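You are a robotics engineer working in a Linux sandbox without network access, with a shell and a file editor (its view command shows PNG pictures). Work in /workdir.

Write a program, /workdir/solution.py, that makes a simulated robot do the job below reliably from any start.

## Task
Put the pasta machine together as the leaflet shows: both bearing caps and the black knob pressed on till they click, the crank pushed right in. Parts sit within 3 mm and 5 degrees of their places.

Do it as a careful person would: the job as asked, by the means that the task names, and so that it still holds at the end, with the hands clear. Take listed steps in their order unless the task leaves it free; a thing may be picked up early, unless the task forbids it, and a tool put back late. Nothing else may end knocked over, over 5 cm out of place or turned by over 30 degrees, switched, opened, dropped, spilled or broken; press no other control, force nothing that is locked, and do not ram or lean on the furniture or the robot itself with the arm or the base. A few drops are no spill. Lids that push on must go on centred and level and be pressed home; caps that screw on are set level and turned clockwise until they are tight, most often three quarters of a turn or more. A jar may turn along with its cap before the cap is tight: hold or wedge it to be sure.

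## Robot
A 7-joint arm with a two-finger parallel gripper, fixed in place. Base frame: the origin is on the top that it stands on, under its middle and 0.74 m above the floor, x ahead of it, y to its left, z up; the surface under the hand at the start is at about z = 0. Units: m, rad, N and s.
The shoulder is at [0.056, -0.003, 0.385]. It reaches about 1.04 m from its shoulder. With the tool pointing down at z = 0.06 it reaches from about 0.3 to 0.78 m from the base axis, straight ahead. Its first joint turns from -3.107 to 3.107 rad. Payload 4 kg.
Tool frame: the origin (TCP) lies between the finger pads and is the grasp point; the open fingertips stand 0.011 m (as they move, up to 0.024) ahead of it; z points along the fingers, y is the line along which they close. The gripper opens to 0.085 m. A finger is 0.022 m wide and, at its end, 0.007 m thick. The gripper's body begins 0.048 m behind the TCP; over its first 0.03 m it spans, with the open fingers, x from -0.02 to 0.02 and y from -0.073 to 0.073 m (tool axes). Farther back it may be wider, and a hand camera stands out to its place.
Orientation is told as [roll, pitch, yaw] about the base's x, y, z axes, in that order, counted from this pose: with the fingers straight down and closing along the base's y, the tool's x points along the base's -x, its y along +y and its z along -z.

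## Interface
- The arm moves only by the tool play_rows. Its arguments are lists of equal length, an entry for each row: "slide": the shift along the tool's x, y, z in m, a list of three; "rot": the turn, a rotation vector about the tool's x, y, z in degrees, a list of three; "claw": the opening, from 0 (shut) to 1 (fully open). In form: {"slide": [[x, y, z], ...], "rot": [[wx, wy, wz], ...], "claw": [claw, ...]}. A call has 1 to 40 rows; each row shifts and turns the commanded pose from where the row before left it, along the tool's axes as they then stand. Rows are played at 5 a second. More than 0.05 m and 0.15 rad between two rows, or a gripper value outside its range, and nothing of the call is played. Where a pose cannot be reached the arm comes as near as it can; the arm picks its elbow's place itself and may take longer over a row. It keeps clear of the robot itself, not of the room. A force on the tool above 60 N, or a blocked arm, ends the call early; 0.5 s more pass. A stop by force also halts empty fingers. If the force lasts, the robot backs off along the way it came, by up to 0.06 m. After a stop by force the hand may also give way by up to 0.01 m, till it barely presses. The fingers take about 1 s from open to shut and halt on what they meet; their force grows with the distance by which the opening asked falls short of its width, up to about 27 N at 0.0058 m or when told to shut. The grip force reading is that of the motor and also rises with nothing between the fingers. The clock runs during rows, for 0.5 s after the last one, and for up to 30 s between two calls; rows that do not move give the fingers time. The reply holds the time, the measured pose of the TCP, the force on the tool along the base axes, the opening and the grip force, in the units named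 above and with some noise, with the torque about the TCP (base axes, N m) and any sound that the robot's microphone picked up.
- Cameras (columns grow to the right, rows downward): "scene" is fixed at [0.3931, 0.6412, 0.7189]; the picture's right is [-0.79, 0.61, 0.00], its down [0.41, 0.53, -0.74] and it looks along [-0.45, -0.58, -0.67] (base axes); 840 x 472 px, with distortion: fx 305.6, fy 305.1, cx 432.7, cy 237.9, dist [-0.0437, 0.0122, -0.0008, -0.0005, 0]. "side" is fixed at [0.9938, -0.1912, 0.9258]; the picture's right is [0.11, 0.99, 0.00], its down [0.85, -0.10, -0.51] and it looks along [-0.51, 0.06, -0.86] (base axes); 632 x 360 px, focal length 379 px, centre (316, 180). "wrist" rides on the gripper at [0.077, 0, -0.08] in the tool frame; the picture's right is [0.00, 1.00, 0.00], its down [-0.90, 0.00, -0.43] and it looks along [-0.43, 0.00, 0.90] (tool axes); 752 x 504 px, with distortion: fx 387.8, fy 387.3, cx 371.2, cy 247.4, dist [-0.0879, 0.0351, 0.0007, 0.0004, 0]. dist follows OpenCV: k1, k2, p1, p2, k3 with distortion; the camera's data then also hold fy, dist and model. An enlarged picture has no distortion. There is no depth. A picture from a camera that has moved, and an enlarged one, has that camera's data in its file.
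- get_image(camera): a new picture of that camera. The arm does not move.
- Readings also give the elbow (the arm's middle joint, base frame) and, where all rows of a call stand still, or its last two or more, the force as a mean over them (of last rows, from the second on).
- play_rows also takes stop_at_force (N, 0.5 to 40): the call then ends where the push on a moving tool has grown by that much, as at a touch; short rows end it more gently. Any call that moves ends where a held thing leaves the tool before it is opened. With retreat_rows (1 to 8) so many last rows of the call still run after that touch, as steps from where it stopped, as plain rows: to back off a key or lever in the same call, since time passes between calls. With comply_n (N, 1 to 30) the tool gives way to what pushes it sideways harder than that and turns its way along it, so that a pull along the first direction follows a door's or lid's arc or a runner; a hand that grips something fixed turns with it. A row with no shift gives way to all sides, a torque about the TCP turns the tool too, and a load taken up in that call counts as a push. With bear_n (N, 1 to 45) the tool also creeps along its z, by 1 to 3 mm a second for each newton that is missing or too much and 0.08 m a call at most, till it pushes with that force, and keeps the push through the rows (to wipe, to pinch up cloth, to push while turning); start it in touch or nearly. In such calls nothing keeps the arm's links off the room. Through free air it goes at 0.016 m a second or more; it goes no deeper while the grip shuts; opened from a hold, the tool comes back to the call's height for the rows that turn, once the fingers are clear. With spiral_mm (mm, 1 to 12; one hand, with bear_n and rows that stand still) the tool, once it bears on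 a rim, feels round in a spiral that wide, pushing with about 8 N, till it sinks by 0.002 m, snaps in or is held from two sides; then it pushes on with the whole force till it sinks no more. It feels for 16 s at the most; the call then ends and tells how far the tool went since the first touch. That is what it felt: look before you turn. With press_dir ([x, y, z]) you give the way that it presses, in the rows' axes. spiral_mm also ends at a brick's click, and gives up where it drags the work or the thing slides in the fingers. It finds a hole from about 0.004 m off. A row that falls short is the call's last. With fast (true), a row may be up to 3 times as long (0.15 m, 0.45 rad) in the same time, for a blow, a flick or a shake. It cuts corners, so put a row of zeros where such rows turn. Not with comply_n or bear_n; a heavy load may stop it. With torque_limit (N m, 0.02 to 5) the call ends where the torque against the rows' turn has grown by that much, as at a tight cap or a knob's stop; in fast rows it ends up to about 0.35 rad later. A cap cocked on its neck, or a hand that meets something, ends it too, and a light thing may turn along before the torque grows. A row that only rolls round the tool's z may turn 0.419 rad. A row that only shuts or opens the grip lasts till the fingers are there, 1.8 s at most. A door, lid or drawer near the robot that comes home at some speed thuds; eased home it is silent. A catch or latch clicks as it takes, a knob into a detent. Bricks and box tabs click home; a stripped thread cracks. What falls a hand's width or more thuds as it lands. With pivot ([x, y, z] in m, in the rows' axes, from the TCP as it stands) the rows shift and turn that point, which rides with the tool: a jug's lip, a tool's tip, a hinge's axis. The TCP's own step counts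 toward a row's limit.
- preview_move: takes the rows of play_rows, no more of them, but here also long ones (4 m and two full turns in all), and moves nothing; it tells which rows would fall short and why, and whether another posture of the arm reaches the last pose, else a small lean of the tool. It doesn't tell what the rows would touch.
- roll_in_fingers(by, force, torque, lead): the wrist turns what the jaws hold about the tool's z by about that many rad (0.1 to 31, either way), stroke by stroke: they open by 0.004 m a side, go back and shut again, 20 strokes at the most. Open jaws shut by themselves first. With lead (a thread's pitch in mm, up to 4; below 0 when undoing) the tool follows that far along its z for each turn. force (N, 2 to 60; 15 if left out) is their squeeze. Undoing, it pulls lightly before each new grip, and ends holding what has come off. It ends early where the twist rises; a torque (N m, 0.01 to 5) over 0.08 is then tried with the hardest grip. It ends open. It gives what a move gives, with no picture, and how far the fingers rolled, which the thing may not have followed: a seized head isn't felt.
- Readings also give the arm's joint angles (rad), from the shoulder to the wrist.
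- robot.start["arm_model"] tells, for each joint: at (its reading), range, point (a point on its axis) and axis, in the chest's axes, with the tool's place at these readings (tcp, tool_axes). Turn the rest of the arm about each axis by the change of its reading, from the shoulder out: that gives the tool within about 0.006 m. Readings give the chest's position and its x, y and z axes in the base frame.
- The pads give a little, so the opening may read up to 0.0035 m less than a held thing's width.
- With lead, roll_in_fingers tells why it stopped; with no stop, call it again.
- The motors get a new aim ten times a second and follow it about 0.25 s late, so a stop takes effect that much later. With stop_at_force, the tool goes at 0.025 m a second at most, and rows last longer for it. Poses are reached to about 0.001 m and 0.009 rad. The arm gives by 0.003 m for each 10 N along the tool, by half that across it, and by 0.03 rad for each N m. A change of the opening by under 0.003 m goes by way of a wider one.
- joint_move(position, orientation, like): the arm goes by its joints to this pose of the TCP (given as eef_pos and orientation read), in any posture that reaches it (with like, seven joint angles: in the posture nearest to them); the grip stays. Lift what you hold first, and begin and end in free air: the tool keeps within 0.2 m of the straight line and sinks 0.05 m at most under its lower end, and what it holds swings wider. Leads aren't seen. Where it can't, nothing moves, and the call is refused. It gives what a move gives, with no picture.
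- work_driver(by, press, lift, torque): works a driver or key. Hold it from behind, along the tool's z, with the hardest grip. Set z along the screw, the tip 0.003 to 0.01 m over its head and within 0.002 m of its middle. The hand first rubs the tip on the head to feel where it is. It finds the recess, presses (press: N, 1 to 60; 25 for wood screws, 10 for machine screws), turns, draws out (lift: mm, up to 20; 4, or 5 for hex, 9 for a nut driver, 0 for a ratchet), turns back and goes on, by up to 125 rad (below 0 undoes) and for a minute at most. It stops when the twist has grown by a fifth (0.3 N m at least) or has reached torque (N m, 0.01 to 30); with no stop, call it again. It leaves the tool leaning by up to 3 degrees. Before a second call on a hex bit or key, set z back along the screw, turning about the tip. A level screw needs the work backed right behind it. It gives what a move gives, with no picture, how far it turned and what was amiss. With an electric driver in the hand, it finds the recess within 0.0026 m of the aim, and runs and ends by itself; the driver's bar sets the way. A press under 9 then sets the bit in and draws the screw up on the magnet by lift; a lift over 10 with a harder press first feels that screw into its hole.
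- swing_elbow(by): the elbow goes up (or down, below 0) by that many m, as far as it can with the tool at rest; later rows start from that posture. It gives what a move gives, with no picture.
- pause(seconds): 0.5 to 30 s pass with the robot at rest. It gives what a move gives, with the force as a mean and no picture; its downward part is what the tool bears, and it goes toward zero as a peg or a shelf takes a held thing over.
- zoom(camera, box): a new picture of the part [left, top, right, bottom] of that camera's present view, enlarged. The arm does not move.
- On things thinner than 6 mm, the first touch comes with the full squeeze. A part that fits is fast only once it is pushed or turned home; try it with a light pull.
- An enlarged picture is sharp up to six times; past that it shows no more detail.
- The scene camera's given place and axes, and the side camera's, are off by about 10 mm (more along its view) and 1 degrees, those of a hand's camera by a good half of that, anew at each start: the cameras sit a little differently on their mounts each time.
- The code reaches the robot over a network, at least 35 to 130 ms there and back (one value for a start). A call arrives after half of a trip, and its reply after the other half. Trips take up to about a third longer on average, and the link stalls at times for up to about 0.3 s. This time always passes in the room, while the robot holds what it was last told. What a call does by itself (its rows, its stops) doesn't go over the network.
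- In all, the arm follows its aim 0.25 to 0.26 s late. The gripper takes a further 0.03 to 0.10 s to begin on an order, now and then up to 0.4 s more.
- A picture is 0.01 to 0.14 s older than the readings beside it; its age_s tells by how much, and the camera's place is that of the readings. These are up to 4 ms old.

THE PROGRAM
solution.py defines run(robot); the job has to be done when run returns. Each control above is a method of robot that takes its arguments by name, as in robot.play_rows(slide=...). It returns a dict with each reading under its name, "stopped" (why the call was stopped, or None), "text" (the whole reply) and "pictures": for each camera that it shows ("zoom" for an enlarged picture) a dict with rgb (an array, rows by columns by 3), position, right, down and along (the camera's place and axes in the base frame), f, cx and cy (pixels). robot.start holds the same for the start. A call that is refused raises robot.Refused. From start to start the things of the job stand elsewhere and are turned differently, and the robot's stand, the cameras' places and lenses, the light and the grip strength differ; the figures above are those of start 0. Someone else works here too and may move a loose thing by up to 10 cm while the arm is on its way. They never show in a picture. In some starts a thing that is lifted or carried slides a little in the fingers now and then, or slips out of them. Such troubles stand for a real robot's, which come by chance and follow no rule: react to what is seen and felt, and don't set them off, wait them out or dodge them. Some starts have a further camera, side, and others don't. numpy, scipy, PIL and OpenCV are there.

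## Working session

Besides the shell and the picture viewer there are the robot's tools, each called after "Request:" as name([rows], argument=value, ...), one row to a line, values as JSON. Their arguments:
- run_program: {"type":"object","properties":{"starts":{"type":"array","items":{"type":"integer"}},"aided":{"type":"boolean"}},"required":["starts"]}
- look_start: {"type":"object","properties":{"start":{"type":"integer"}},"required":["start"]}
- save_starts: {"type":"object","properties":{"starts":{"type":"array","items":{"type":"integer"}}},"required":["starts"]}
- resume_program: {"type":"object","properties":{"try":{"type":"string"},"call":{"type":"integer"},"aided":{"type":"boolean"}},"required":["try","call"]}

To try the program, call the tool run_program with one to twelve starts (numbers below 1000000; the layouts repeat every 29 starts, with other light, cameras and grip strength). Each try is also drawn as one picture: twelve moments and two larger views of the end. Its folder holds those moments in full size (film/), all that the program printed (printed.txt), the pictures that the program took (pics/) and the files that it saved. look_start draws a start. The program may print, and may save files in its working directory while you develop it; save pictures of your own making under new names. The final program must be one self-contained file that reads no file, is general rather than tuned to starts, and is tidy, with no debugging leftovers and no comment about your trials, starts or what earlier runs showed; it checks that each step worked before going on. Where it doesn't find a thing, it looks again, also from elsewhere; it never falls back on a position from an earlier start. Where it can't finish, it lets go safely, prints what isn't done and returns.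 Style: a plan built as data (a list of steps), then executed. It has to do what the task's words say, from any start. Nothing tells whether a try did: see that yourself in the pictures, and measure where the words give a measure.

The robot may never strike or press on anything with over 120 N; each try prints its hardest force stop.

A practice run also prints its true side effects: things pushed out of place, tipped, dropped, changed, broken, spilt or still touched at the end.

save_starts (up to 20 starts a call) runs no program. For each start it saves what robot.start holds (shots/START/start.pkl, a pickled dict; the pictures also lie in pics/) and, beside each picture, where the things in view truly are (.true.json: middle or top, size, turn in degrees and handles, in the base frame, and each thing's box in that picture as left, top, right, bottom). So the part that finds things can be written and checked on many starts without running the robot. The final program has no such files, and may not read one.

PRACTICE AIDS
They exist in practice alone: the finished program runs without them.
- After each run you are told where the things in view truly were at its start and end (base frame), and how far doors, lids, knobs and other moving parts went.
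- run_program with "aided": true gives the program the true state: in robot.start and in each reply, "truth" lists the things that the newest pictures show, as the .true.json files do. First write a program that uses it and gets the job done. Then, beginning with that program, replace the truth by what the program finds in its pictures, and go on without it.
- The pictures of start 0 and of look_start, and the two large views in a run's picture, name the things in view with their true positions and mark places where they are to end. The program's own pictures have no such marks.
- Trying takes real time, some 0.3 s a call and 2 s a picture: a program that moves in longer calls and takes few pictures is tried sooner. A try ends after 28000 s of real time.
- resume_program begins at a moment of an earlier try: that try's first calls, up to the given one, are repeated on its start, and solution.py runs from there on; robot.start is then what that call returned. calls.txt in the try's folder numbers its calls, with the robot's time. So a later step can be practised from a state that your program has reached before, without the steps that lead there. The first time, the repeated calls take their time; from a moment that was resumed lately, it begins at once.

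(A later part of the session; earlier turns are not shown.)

```bash
cd /workdir && cat src/70_job.py
```

```text
# ---------------------------------------------------------------- carrying it out

FRAME, LEAFLET, STAND = frame_shape(), leaflet_shape(), stand_shape()
ON_TABLE = spread(6, 6, 0.2, 0.1, 0.1, 4)
IN_HAND = spread(5, 0.7, 5, 1.5, 8, 1.5)
HELD_STILL = spread(0.5, 0.5, 0.3, 0.4, 0.3, 0.4)
SEATED = spread(3, 3, 3, 2, 2, 2)
FRAME_VIEWS = [[((0, -15, 60), 35, 15, 420), ((0, -15, 60), -20, 0, 290), ((0, -15, 60), -75, 10, 330)],
               [((0, -40, 50), -70, -20, 170), ((-90, 0, 100), -120, 0, 150), ((90, -10, 100), -120, 0, 150),
                ((90, -10, 100), 70, 10, 140), ((-90, 0, 100), 70, 10, 140), ((0, -40, 50), 120, -20, 180)]]


@dataclass(eq=False)
class Part:
    kind: Kind
    pose: np.ndarray
    fitted: bool = False


def note(*words):
    pass


@functools.cache
def hand_skin(gap):
    return skin(hand_solids(gap))


def grip_on(kind, heading, tilt, offset):
    """The tool's pose in the part's axes."""
    t = np.radians(tilt)
    past = (kind.depth - 11 * abs(np.sin(t))) / np.cos(t)
    return (shift(*kind.hold) @ turn(Z, heading) @ shift(x=offset) @ TOOL_DOWN @ turn(Y, tilt)
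            @ shift(z=past - finger_reach(kind.width)))


class Job:
    def __init__(self, robot):
        self.robot, self.arm = robot, Arm(robot)
        self.mount = np.eye(4)
        self.frame = self.leaflet = None
        self.parts = []
        self.held = self.in_hand = None

    # -------- what is where

    def scenery(self, without=None):
        things = [(FRAME, self.frame), (LEAFLET, self.leaflet), (STAND, np.eye(4))]
        things += [(part.kind.shape, part.pose) for part in self.parts if part not in (without, self.held)]
        return [(shape, T) for shape, T in things if T is not None]

    def photo(self):
        data = self.robot.get_image(camera='wrist')['pictures']['wrist']
        return Picture(data, self.arm.tool, self.arm.gap, self.mount)

    def clearance(self, T, gap, without=None, load=False):
        """How far the hand at this pose, and with `load` what it holds, stays from everything else, in mm."""
        points = hand_skin(round(gap))
        if load and self.held:
            points = np.vstack([points, carry(self.in_hand, self.held.kind.shape.skin)])
        points = carry(T, points)
        lowest = points[:, 2].min()
        least = min(lowest + 5 * MM * (lowest > 0), 30 * MM)
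        for shape, where in self.scenery(without):
            margin = 8 * MM if shape is LEAFLET else 0
            least = shape.distance(carry(inv(where), points), least + margin) - margin
        return least / MM

    # -------- moving about

    def travel(self, goal):
        """Goes up, across and down to the goal, as low as is safely clear of everything."""
        def room(poses):
            return min(self.clearance(T, self.arm.gap, load=True) for T in poses)
        start = self.arm.aim
        leaving, arriving = (min(room([T]) - 3, 6) for T in (start, goal))
        if arriving < -2:
            raise Trouble('there is no room for the hand')
        for height in (0.0, 0.09, 0.12, 0.15, 0.18, 0.21, 0.24, 0.28, 0.33, 0.40):
            a, b = raised(start, height), raised(goal, height)
            up, across, down = straight(start, a), swung(a, b), straight(b, goal)
            if room([a, b]) >= 15 and room(across) >= 15 and room(up) >= leaving and room(down) >= arriving:
                note('travel', height, len(across))
                self.arm.go(up + across + down)
                self.arm.raise_elbow()
                return
        raise Trouble('there is no clear way')

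    def step_to(self, goal, step=15):
        self.arm.go(straight(self.arm.aim, goal, step, 4))

    def view_of(self, target, heading, tilt, distance):
        """The tool pose whose camera looks at the target, standing on its `heading` side."""
        return (pose(target) @ turn(Z, heading) @ TOOL_DOWN @ turn(Y, tilt - 25.4) @ shift(z=-distance)
                @ turn(Y, 25.4) @ pose(-CAMERA_AT))

    def measure_frame(self):
        """Views the frame from afar and from close by, which also tells how the hand's camera is mounted."""
        pictures = []
        for views in FRAME_VIEWS:
            for target, heading, tilt, distance in views:
                target = carry(self.frame, np.array(target) * MM)
                outward = np.degrees(np.arctan2(*(target - SHOULDER)[1::-1]))
                poses = (self.view_of(target, outward + heading, tilt, distance + more) for more in (0, 25, 50, 100))
                for T in itertools.islice((T for T in poses if reachable(T) and self.clearance(T, 85) > 14), 1):
                    self.travel(T)
                    pictures.append(self.photo())
            self.frame, self.mount, support = calibrate(pictures, FRAME, self.frame, self.mount)
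            note('frame', len(pictures), self.frame, to_vector(self.mount), support)

    # -------- picking up

    def choose_grip(self, step, part):
        """The grip and the seat that suit both picking the part up and putting it in."""
        kind, options = part.kind, []
        for heading, tilt, offset in itertools.product(kind.headings, range(-35, 40, 5), kind.offsets):
            grip = grip_on(kind, heading, tilt, offset)
            if not within_reach(part.pose @ grip):
                continue
            for twin, (rank, lean) in itertools.product(kind.twins, enumerate(step.leans)):
                seat = self.frame @ step.seat @ lean @ turn(Z, twin)
                if within_reach(seat @ grip) and reachable(pose(self.frame[:3, :3] @ step.way * 0.03) @ seat @ grip):
                    cost = abs(tilt - kind.tilt) / 10 + abs(offset) / 10 + rank + strain(part.pose @ grip) + strain(seat @ grip)
                    options.append((cost, len(options), grip, seat))
        best = None
        for cost, _, grip, seat in sorted(options):
            if best and cost >= best[0]:
                break
            room = min(self.clearance(part.pose @ grip, kind.width + 12, part),
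                       self.clearance(seat @ grip, kind.width + step.slack, part) + 2)
            cost += max(0, 5 - room)
            if room > 0 and (not best or cost < best[0]):
                best = cost, room, grip, seat
        if not best:
            raise Trouble('there is no way to hold it')
        note('grip', best[:2], best[2], joints_for(part.pose @ best[2]), joints_for(best[3] @ best[2]))
        return best[2:]

    def look_at(self, part):
        """Takes a picture and brings the pose of a part on the table up to date."""
        picture, others = self.photo(), self.scenery(part)
        axes = pose(carry(part.pose, part.kind.shape.corners.mean(0)))
        part.pose, support = refine([picture], part.kind.shape, part.pose, others, axes, ON_TABLE)
        note('look', part, support, picture)

    def pick(self, step, part):
        kind = part.kind
        grip, seat = self.choose_grip(step, part)
        self.arm.fingers(85)
        self.travel(raised(pose(UP * 0.10) @ part.pose @ grip, 0))
        self.look_at(part)
        self.arm.fingers(min(85, kind.width + 14))
        self.arm.settle(pose(UP * (kind.depth + 20) * MM) @ part.pose @ grip, 1.0)
        self.look_at(part)
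        if self.arm.play(straight(self.arm.aim, part.pose @ grip, 4), stop_at_force=6):
            note('met', to_vector(inv(part.pose @ grip) @ self.arm.tool), self.arm.force)
            if apart(self.arm.tool, part.pose @ grip)[0] > 2.5:
                raise Trouble('the fingers met something on the way down')
        else:
            self.arm.settle(part.pose @ grip, 0.8, 2)
        self.arm.fingers(0)
        note('closed', self.arm.gap, self.arm.reply['grasp_force'], self.arm.force, to_vector(inv(part.pose @ grip) @ self.arm.tool))
        if abs(self.arm.gap - kind.width + 1.5) > 4:
            raise Trouble('the fingers did not close on it')
        self.held, self.in_hand = part, inv(self.arm.tool) @ part.pose
        self.step_to(pose(UP * 0.03) @ self.arm.aim, 8)
        self.look_at_held()
        return seat

    # -------- putting in

    def look_at_held(self):
        """Takes a picture and brings the pose of the part in the fingers up to date."""
        picture, part, tool = self.photo(), self.held, self.arm.tool
        before, others = tool @ self.in_hand, self.scenery()
        axes = pose(carry(before, np.array(part.kind.hold) * MM), tool[:3, :3])
        still, firm = refine([picture], part.kind.shape, before, others, axes, HELD_STILL, wide=False)
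        slid, loose = refine([picture], part.kind.shape, before, others, axes, IN_HAND)
        part.pose, support = (slid, loose) if loose > firm + 0.06 else (still, firm)
        note('held', part, picture, firm, to_vector(inv(axes) @ still @ inv(before) @ axes), loose, to_vector(inv(axes) @ slid @ inv(before) @ axes), self.arm.gap, self.arm.force)
        self.in_hand = inv(tool) @ part.pose
        return picture

    def put_in(self, step, seat):
        way = self.frame[:3, :3] @ step.way

        def out(distance):
            return pose(way * distance * MM) @ seat @ inv(self.in_hand)

        def distance():
            return (self.arm.tool @ self.in_hand - seat)[:3, 3] @ way / MM

        def error():
            T = inv(self.frame) @ self.arm.tool @ self.in_hand; S = inv(self.frame) @ seat
            return np.r_[(T - S)[:3, 3], to_vector(T @ inv(S))[3:]]

        def feel_to(goal, pace):
            return self.arm.play(straight(self.arm.aim, out(goal), pace, 1), stop_at_force=7)

        self.travel(out(step.gates[0] + 14))
        picture = self.look_at_held()
        local, support = refine([picture], FRAME, self.frame, [*self.scenery()[3:], (self.held.kind.shape, self.held.pose)], self.frame, spread(2, 2, 0.05, 0.01, 0.01, 0.5))
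        note('local', to_vector(inv(self.frame) @ local), support)
        for gate in step.gates:
            for attempt in range(4):
                feel_to(gate + 4, 4)
                self.look_at_held()
                self.arm.settle(out(gate + 2))
                note('settled', error())
                before = self.in_hand
                feel_to(gate - 4, 1.2)
                note('entered', error(), self.arm.force, self.arm.reply['text'])
                self.look_at_held()
                if apart(before, self.in_hand)[1] < 1.5 and distance() < max(gate - 2.5, 1):
                    break
            else:
                raise Trouble('it does not go in')
        if distance() > 5:
            feel_to(3, 4)
        feel_to(-2.5, 1)
        note('down', error(), self.arm.force, self.arm.reply['text'])
        self.look_at_held()
        note('at', error())

    def let_go(self, step):
        part = self.held
        self.arm.fingers(part.kind.width + step.slack)
        note('open', self.arm.gap, self.arm.force, self.arm.reply['text'])
        self.held, part.pose, part.fitted = None, self.frame @ step.seat, True
        self.arm.go(straight(self.arm.aim, self.arm.aim @ shift(z=-20), 7))
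        return part

    def press_home(self, step):
        gap, height = step.press
        self.arm.fingers(gap)
        top = self.arm.aim.copy()
        top[:3, 3] = carry(self.frame @ step.seat, UP * height * MM) - top[:3, 2] * finger_reach(gap) * MM
        self.arm.settle(pose(UP * 0.010) @ top, 1, 1)
        self.arm.play(straight(self.arm.aim, pose(UP * -0.024) @ top, 1), stop_at_force=40)
        note('press', to_vector(inv(top) @ self.arm.tool), self.arm.force, self.arm.reply['text'])
        self.step_to(pose(UP * 0.012) @ top)

    def push_crank_in(self, step):
        """Takes the hanging crank by its arm, which sets that upright, and pushes it right in."""
        seat = self.frame @ step.seat
        part = [p for p in self.parts if p.kind is CRANK][0]
        self.inspect(step, part)
        grips = [seat @ shift(52 + 6, 22, 0) @ turn(X, -90) @ turn(Z, heading) @ turn(Y, tilt) @ shift(z=-finger_reach(10)) for heading in (0, 180) for tilt in (-10, 0, 10)]
        grip = min((T for T in grips if within_reach(T)), key=strain)
        self.travel(pose(UP * 0.06) @ grip)
        self.arm.fingers(70)
        self.arm.play(straight(self.arm.aim, grip, 4), stop_at_force=6)
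        self.arm.settle(grip)
        self.arm.fingers(0)
        note('regrip', self.arm.gap, self.arm.force, self.arm.reply['text'])
        inward = -seat[:3, 0]
        self.arm.play(straight(self.arm.aim, pose(inward * 0.012) @ grip, 0.7), stop_at_force=8)
        note('pushed', to_vector(inv(grip) @ self.arm.tool), self.arm.force, self.arm.reply['text'])
        self.arm.fingers(30)
        self.step_to(pose(UP * 0.04) @ self.arm.aim)

    def look_from(self, target, views):
        """A picture of the target from the first of these views (heading, tilt, distance) that can be had."""
        for view in views:
            T = self.view_of(target, *view)
            if reachable(T) and self.clearance(T, 85) > 15:
                self.travel(T)
                return self.photo()
        raise Trouble('there is no place to look from')

    def inspect(self, step, part):
        seat = self.frame @ step.seat
        self.travel(raised(self.arm.aim, max(self.arm.aim[2, 3] + 0.035, 0.15)))
        self.arm.fingers(85)
        middle = carry(seat, part.kind.shape.corners.mean(0))
        front = np.degrees(np.arctan2(*-self.frame[1::-1, 1]))
        pictures = [self.photo(), self.look_from(middle, [(front + h, t, d) for d in (180, 220, 260) for t in (-20, -10) for h in (0, 25, -25)])]
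        for picture in pictures:
            T, support = refine([picture], part.kind.shape, seat, self.scenery(part), seat, SEATED)
            note('single', Part(part.kind, T), support, picture, to_vector(inv(seat) @ T))
        part.pose, support = refine(pictures, part.kind.shape, seat, self.scenery(part), seat, SEATED)
        note('seated', part, support, to_vector(inv(seat) @ part.pose))

    def do(self, step):
        part = min((p for p in self.parts if p.kind is step.kind and not p.fitted), key=lambda p: norm(p.pose[:3, 3]))
        self.put_in(step, self.pick(step, part))
        self.let_go(step)
        if step.press:
            self.press_home(step)
        if step.kind is CRANK:
            self.push_crank_in(step)
        self.inspect(step, part)
```

```bash
cd /workdir && cat dev/dbg.py dev/t1.py dev/r.py dev/o.py dev/x1.py tmp/off.py tmp/sh.py tmp/ed.py; ls runs; cat runs/018*/printed.txt | head -50
```

```text
import pickle, os, time
np.set_printoptions(precision=2, suppress=True, linewidth=200)
LOG=open('log.txt','w'); COUNT=[0]; JOB=[None]
def fmt(w):
    if isinstance(w,np.ndarray) and w.shape==(4,4): return '<%s %s>'%(w[:3,3]*1e3,Rotation.from_matrix(w[:3,:3]).as_euler('xyz',degrees=True))
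    if isinstance(w,np.ndarray) and w.shape==(6,) and np.abs(w[:3]).max()<0.2: return '[%s %s]'%(w[:3]*1e3,np.degrees(w[3:]))
    if isinstance(w,(float,np.floating)): return '%.2f'%w
    if isinstance(w,tuple): return '('+' '.join(fmt(x) for x in w)+')'
    if isinstance(w,Part): return w.kind.name+fmt(w.pose)
    if isinstance(w,str) and 'eef_pos' in w: return ' | '.join(l for l in w.split('\n') if l.split(':')[0] not in ('time_s','eef_pos','orientation','contact_force','torque','finger_gap','grasp_force','joint angles','elbow','chest position','chest axes','mean force') and not l.startswith('joints allow')).replace('the force on the tool changed by as much as was asked; the commanded pose now lies on the row\'s line, as far along as the tool got','TOUCH')[:400]
    return str(w)
def note(*words):
    job=JOB[0]; out=[]
    for w in words:
        if isinstance(w,Picture):
            im=(255*(w.rgb[:,:,::-1]/255.)**0.7).astype(np.uint8).copy()
            im[w.free==0]//=2
            for p in words:
                if isinstance(p,Part):
                    pts,_,_=outline_in(w,p.kind.shape,p.pose,[(s,T) for s,T in job.scenery(p) if s is not p.kind.shape],0.002)
                    for q in w.project(pts): cv2.circle(im,tuple((q*16).astype(int)),11,(0,255,0),-1,cv2.LINE_AA,4)
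            COUNT[0]+=1; cv2.putText(im,'%d %s'%(COUNT[0],words[0]),(5,20),0,0.6,(0,255,255),2)
            cv2.imwrite('o%03d.jpg'%COUNT[0],im,[cv2.IMWRITE_JPEG_QUALITY,88]); out.append('#%d'%COUNT[0])
        else: out.append(fmt(w))
    if words[0] in ('closed','settled'): out.append(str(np.array(job.arm.reply['joint angles'])))
    print('%4d %.0fs'%(CALLS[0],job.arm.reply['time_s']),*out,file=LOG,flush=True)
CALLS=[0]
class Spy:
    def __init__(s,robot): s.robot=robot; s.start=robot.start; s.Refused=robot.Refused; s.truth=robot.start.get('truth'); s.pics=[]
    def __getattr__(s,name):
        f=getattr(s.robot,name)
        def g(**k):
            r=f(**k); CALLS[0]+=1
            if r.get('truth'): s.truth=r['truth']
            if name=='get_image' and JOB[0]:
                j=JOB[0]; d=dict(r['pictures'][k['camera']]); d['rgb']=cv2.imencode('.jpg',d['rgb'],[cv2.IMWRITE_JPEG_QUALITY,95])[1]
                s.pics.append(dict(call=CALLS[0],data=d,tool=j.arm.tool,gap=j.arm.gap,truth=r.get('truth'),mount=j.mount,frame=j.frame,held=j.held and j.held.kind.name,in_hand=j.in_hand))
            return r
        return g
KINDS={k.name:k for k in (TRAY,SCRAPER,ROLLER,CAP,HOPPER,LID,NOODLE,CRANK,KNOB)}
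def from_truth(t):
    c=np.array(t['centre']); yaw=t['yaw']; base=pose([c[0],c[1],0])
    if t['name']=='pasta machine frame': return base@turn(Z,yaw)@shift(8.8,20)
    if t['name']=='leaflet': return base@turn(Z,yaw)@shift(0,-96.5)
    if t['name']=='crank': return base@turn(Z,yaw)@shift(-62.8,-36.4)@CRANK.ready
    if t['name']=='steel roller': return base@turn(Z,yaw+90)@ROLLER.ready
    return base@turn(Z,yaw)
def seed(job,truth):
    job.frame=from_truth(dict(name='pasta machine frame',centre=[0.455,-0.1725],yaw=135))
    for t in truth:
        if t['name'] in KINDS: job.parts.append(Part(KINDS[t['name']],from_truth(t)))
        elif t['name']=='leaflet': job.leaflet=from_truth(t)
        elif t['name']=='pasta machine frame': job.frame=from_truth(t)
def state(job):
    return dict(mount=job.mount,frame=job.frame,leaflet=job.leaflet,parts=[(p.kind.name,p.pose,p.fitted) for p in job.parts],aim=job.arm.aim,claw=job.arm.claw,held=job.held and job.parts.index(job.held),in_hand=job.in_hand)
def restore(job,d):
    job.mount,job.frame,job.leaflet=d['mount'],d['frame'],d['leaflet']; job.parts=[Part(KINDS[n],T,f) for n,T,f in d['parts']]
    job.arm.aim,job.arm.claw=d['aim'],d['claw']; job.in_hand=d['in_hand']
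    job.held=None if d['held'] is None else job.parts[d['held']]
def checkpoint(job,tag):
    pickle.dump(state(job),open('state_%s.pkl'%tag,'wb')); note('=== state',tag)

def refind(job,spy,part):
    job.held=None; job.arm.fingers(85)
    job.step_to(raised(job.arm.aim,0.25)); job.photo()
    c=[t for t in spy.truth if t['name']==part.kind.name]; note('truth',c)
    part.pose=min((from_truth(t) for t in c),key=lambda T:norm(T[:2,3]-job.arm.tool[:2,3]))
ORDER=range(12)
def run(robot):
    spy=Spy(robot); job=Job(spy); JOB[0]=job
    seed(job,spy.truth)
    if job.leaflet is None: job.leaflet=job.frame@shift(-200,170)
    try:
        job.step_to(raised(job.arm.aim,0.36)); job.arm.raise_elbow()
        job.measure_frame()
        for i,step in [(i,PLAN[i]) for i in ORDER]:
            checkpoint(job,i); note('STEP',step.title,[(t['name'],t['centre'],t['size'],t['yaw'],t['tilt']) for t in spy.truth if i and t['name'] in (PLAN[i-1].kind.name,'pasta machine frame')])
            for p in job.parts:
                c=[from_truth(t) for t in spy.truth if t['name']==p.kind.name]
                if c and not p.fitted and p.kind in (TRAY,HOPPER,LID,NOODLE,KNOB,CRANK): p.pose=c[0]
            for k in range(3):
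                try: job.do(step); break
                except Trouble as e:
                    note('TROUBLE',e)
                    if not job.held or k==2 or 'left the tool' not in str(e): raise
                    refind(job,spy,job.held)
        checkpoint(job,'end')
    except Trouble as e: note('TROUBLE',e); print('TROUBLE',e)
    finally: pickle.dump(spy.pics,open('pics.pkl','wb'))
def run(robot):
    spy=Spy(robot); job=Job(spy); JOB[0]=job
    restore(job,pickle.load(open(STATE,'rb')))
    try:
        for i in ORDER:
            step=PLAN[i]; note('STEP',step.title); job.do(step); checkpoint(job,i+1); note(spy.truth and [t for t in spy.truth if t['name'] in (step.kind.name,'pasta machine frame')])
    except Trouble as e: note('TROUBLE',e); print('TROUBLE',e)
    finally: pickle.dump(spy.pics,open('pics.pkl','wb'))
ORDER=[10,11]; STATE='/workdir/runs/015_start0/state_10.pkl'
def run(robot):
    spy=Spy(robot); job=Job(spy); JOB[0]=job
    d=pickle.load(open('/workdir/runs/015_start0/state_10.pkl','rb')); job.frame,job.mount,job.leaflet=d['frame'],d['mount'],d['leaflet']
    arm=job.arm; arm.claw=0; inward=-job.frame[:3,0]
    def tr(tag):
        job.photo(); note(tag,inv(job.frame)@arm.tool,arm.force,arm.reply['text'],[(carry(inv(job.frame),np.array(t['centre']))*1e3,t['size'],t['tilt'],t['foot_top_z']) for t in spy.truth if t['name'] in ('crank','pasta machine frame')])
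    tr('start')
    for k in range(4):
        arm.play(straight(arm.aim,pose(inward*0.003)@arm.aim,0.5),stop_at_force=8); tr('push')
    arm.fingers(20); tr('open')
    job.step_to(pose(UP*0.05)@arm.aim); arm.fingers(85); tr('up')
    spy.pause(seconds=5); tr('later')
import sys,glob,pickle,os; sys.path.insert(0,'/workdir'); os.chdir('/workdir/tmp')
exec(''.join(open(f).read() for f in sorted(glob.glob('/workdir/src/[1-7]*.py')))+open('/workdir/dev/dbg.py').read())
def load(run):
    d=sorted(glob.glob('/workdir/runs/%s*'%run))[-1]; return pickle.load(open(d+'/pics.pkl','rb'))
def pic(e,mount=None):
    d=dict(e['data']); d['rgb']=cv2.imdecode(d['rgb'],1)
    return Picture(d,e['tool'],e['gap'],e['mount'] if mount is None else mount)
def draw(p,things,others=(),text=''):
    im=(255*(p.rgb[:,:,::-1]/255.)**0.7).astype(np.uint8).copy()
    for shape,T in things:
        pts,_,_=outline_in(p,shape,T,others,0.002)
        for q in p.project(pts): cv2.circle(im,tuple((q*16).astype(int)),11,(0,255,0),-1,cv2.LINE_AA,4)
    cv2.putText(im,text,(5,20),0,0.6,(0,255,255),2); return im
def sheet(ims,name='a',cols=2,size=(752,504)):
    ims=[cv2.resize(i,size,interpolation=cv2.INTER_AREA) for i in ims]
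    while len(ims)%cols: ims.append(ims[0]*0)
    cv2.imwrite('/workdir/tmp/%s.png'%name,np.vstack([np.hstack(ims[i:i+cols]) for i in range(0,len(ims),cols)]))
class Fake: pass
def offline(run,tag):
    d=sorted(glob.glob('/workdir/runs/%s*'%run))[-1]
    r=Fake(); r.start=pickle.load(open('/workdir/shots/0/start.pkl','rb')); job=Job(r); JOB[0]=job
    restore(job,pickle.load(open(d+'/state_%s.pkl'%tag,'rb'))); return job
import sys,glob,cv2,numpy as np
d=sorted(glob.glob('/workdir/runs/%s*'%sys.argv[1]))[-1]
ims=[cv2.imread('%s/o%03d.jpg'%(d,int(a))) for a in sys.argv[2:]]
ims=[cv2.resize(i,(752,504)) for i in ims]
while len(ims)%2: ims.append(ims[0]*0)
cv2.imwrite('/workdir/tmp/a.png',np.vstack([np.hstack(ims[i:i+2]) for i in range(0,len(ims),2)]))
import ast,os
os.chdir('/workdir')
def put(path,name,new,cls=None):
    s=open(path).read(); body=ast.parse(s).body
    if cls: body=[n for n in body if getattr(n,'name','')==cls][0].body
    fn=[n for n in body if getattr(n,'name','')==name][0]
    L=s.split('\n'); L[fn.lineno-1-len(getattr(fn,'decorator_list',[])):fn.end_lineno]=new.strip('\n').split('\n') if new else []
    open(path,'w').write('\n'.join(L))
def sub(path,a,b,count=1):
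    s=open(path).read(); assert a in s,a; open(path,'w').write(s.replace(a,b) if count==0 else s.replace(a,b,count))
S,V,A,F,P,J=['src/%s.py'%n for n in ('20_shapes','30_vision','40_arm','50_find','60_plan','70_job')]
003_start5
004_start0
005_start0
006_start0
007_start0
008_start0
009_start0
010_start0
011_start0
012_start1
012_start2
012_start6
013_start0
013_start1
013_start2
014_start0
014_start1
014_start2
015_start0
015_start2
016_start0
017_start0
018_start0
```

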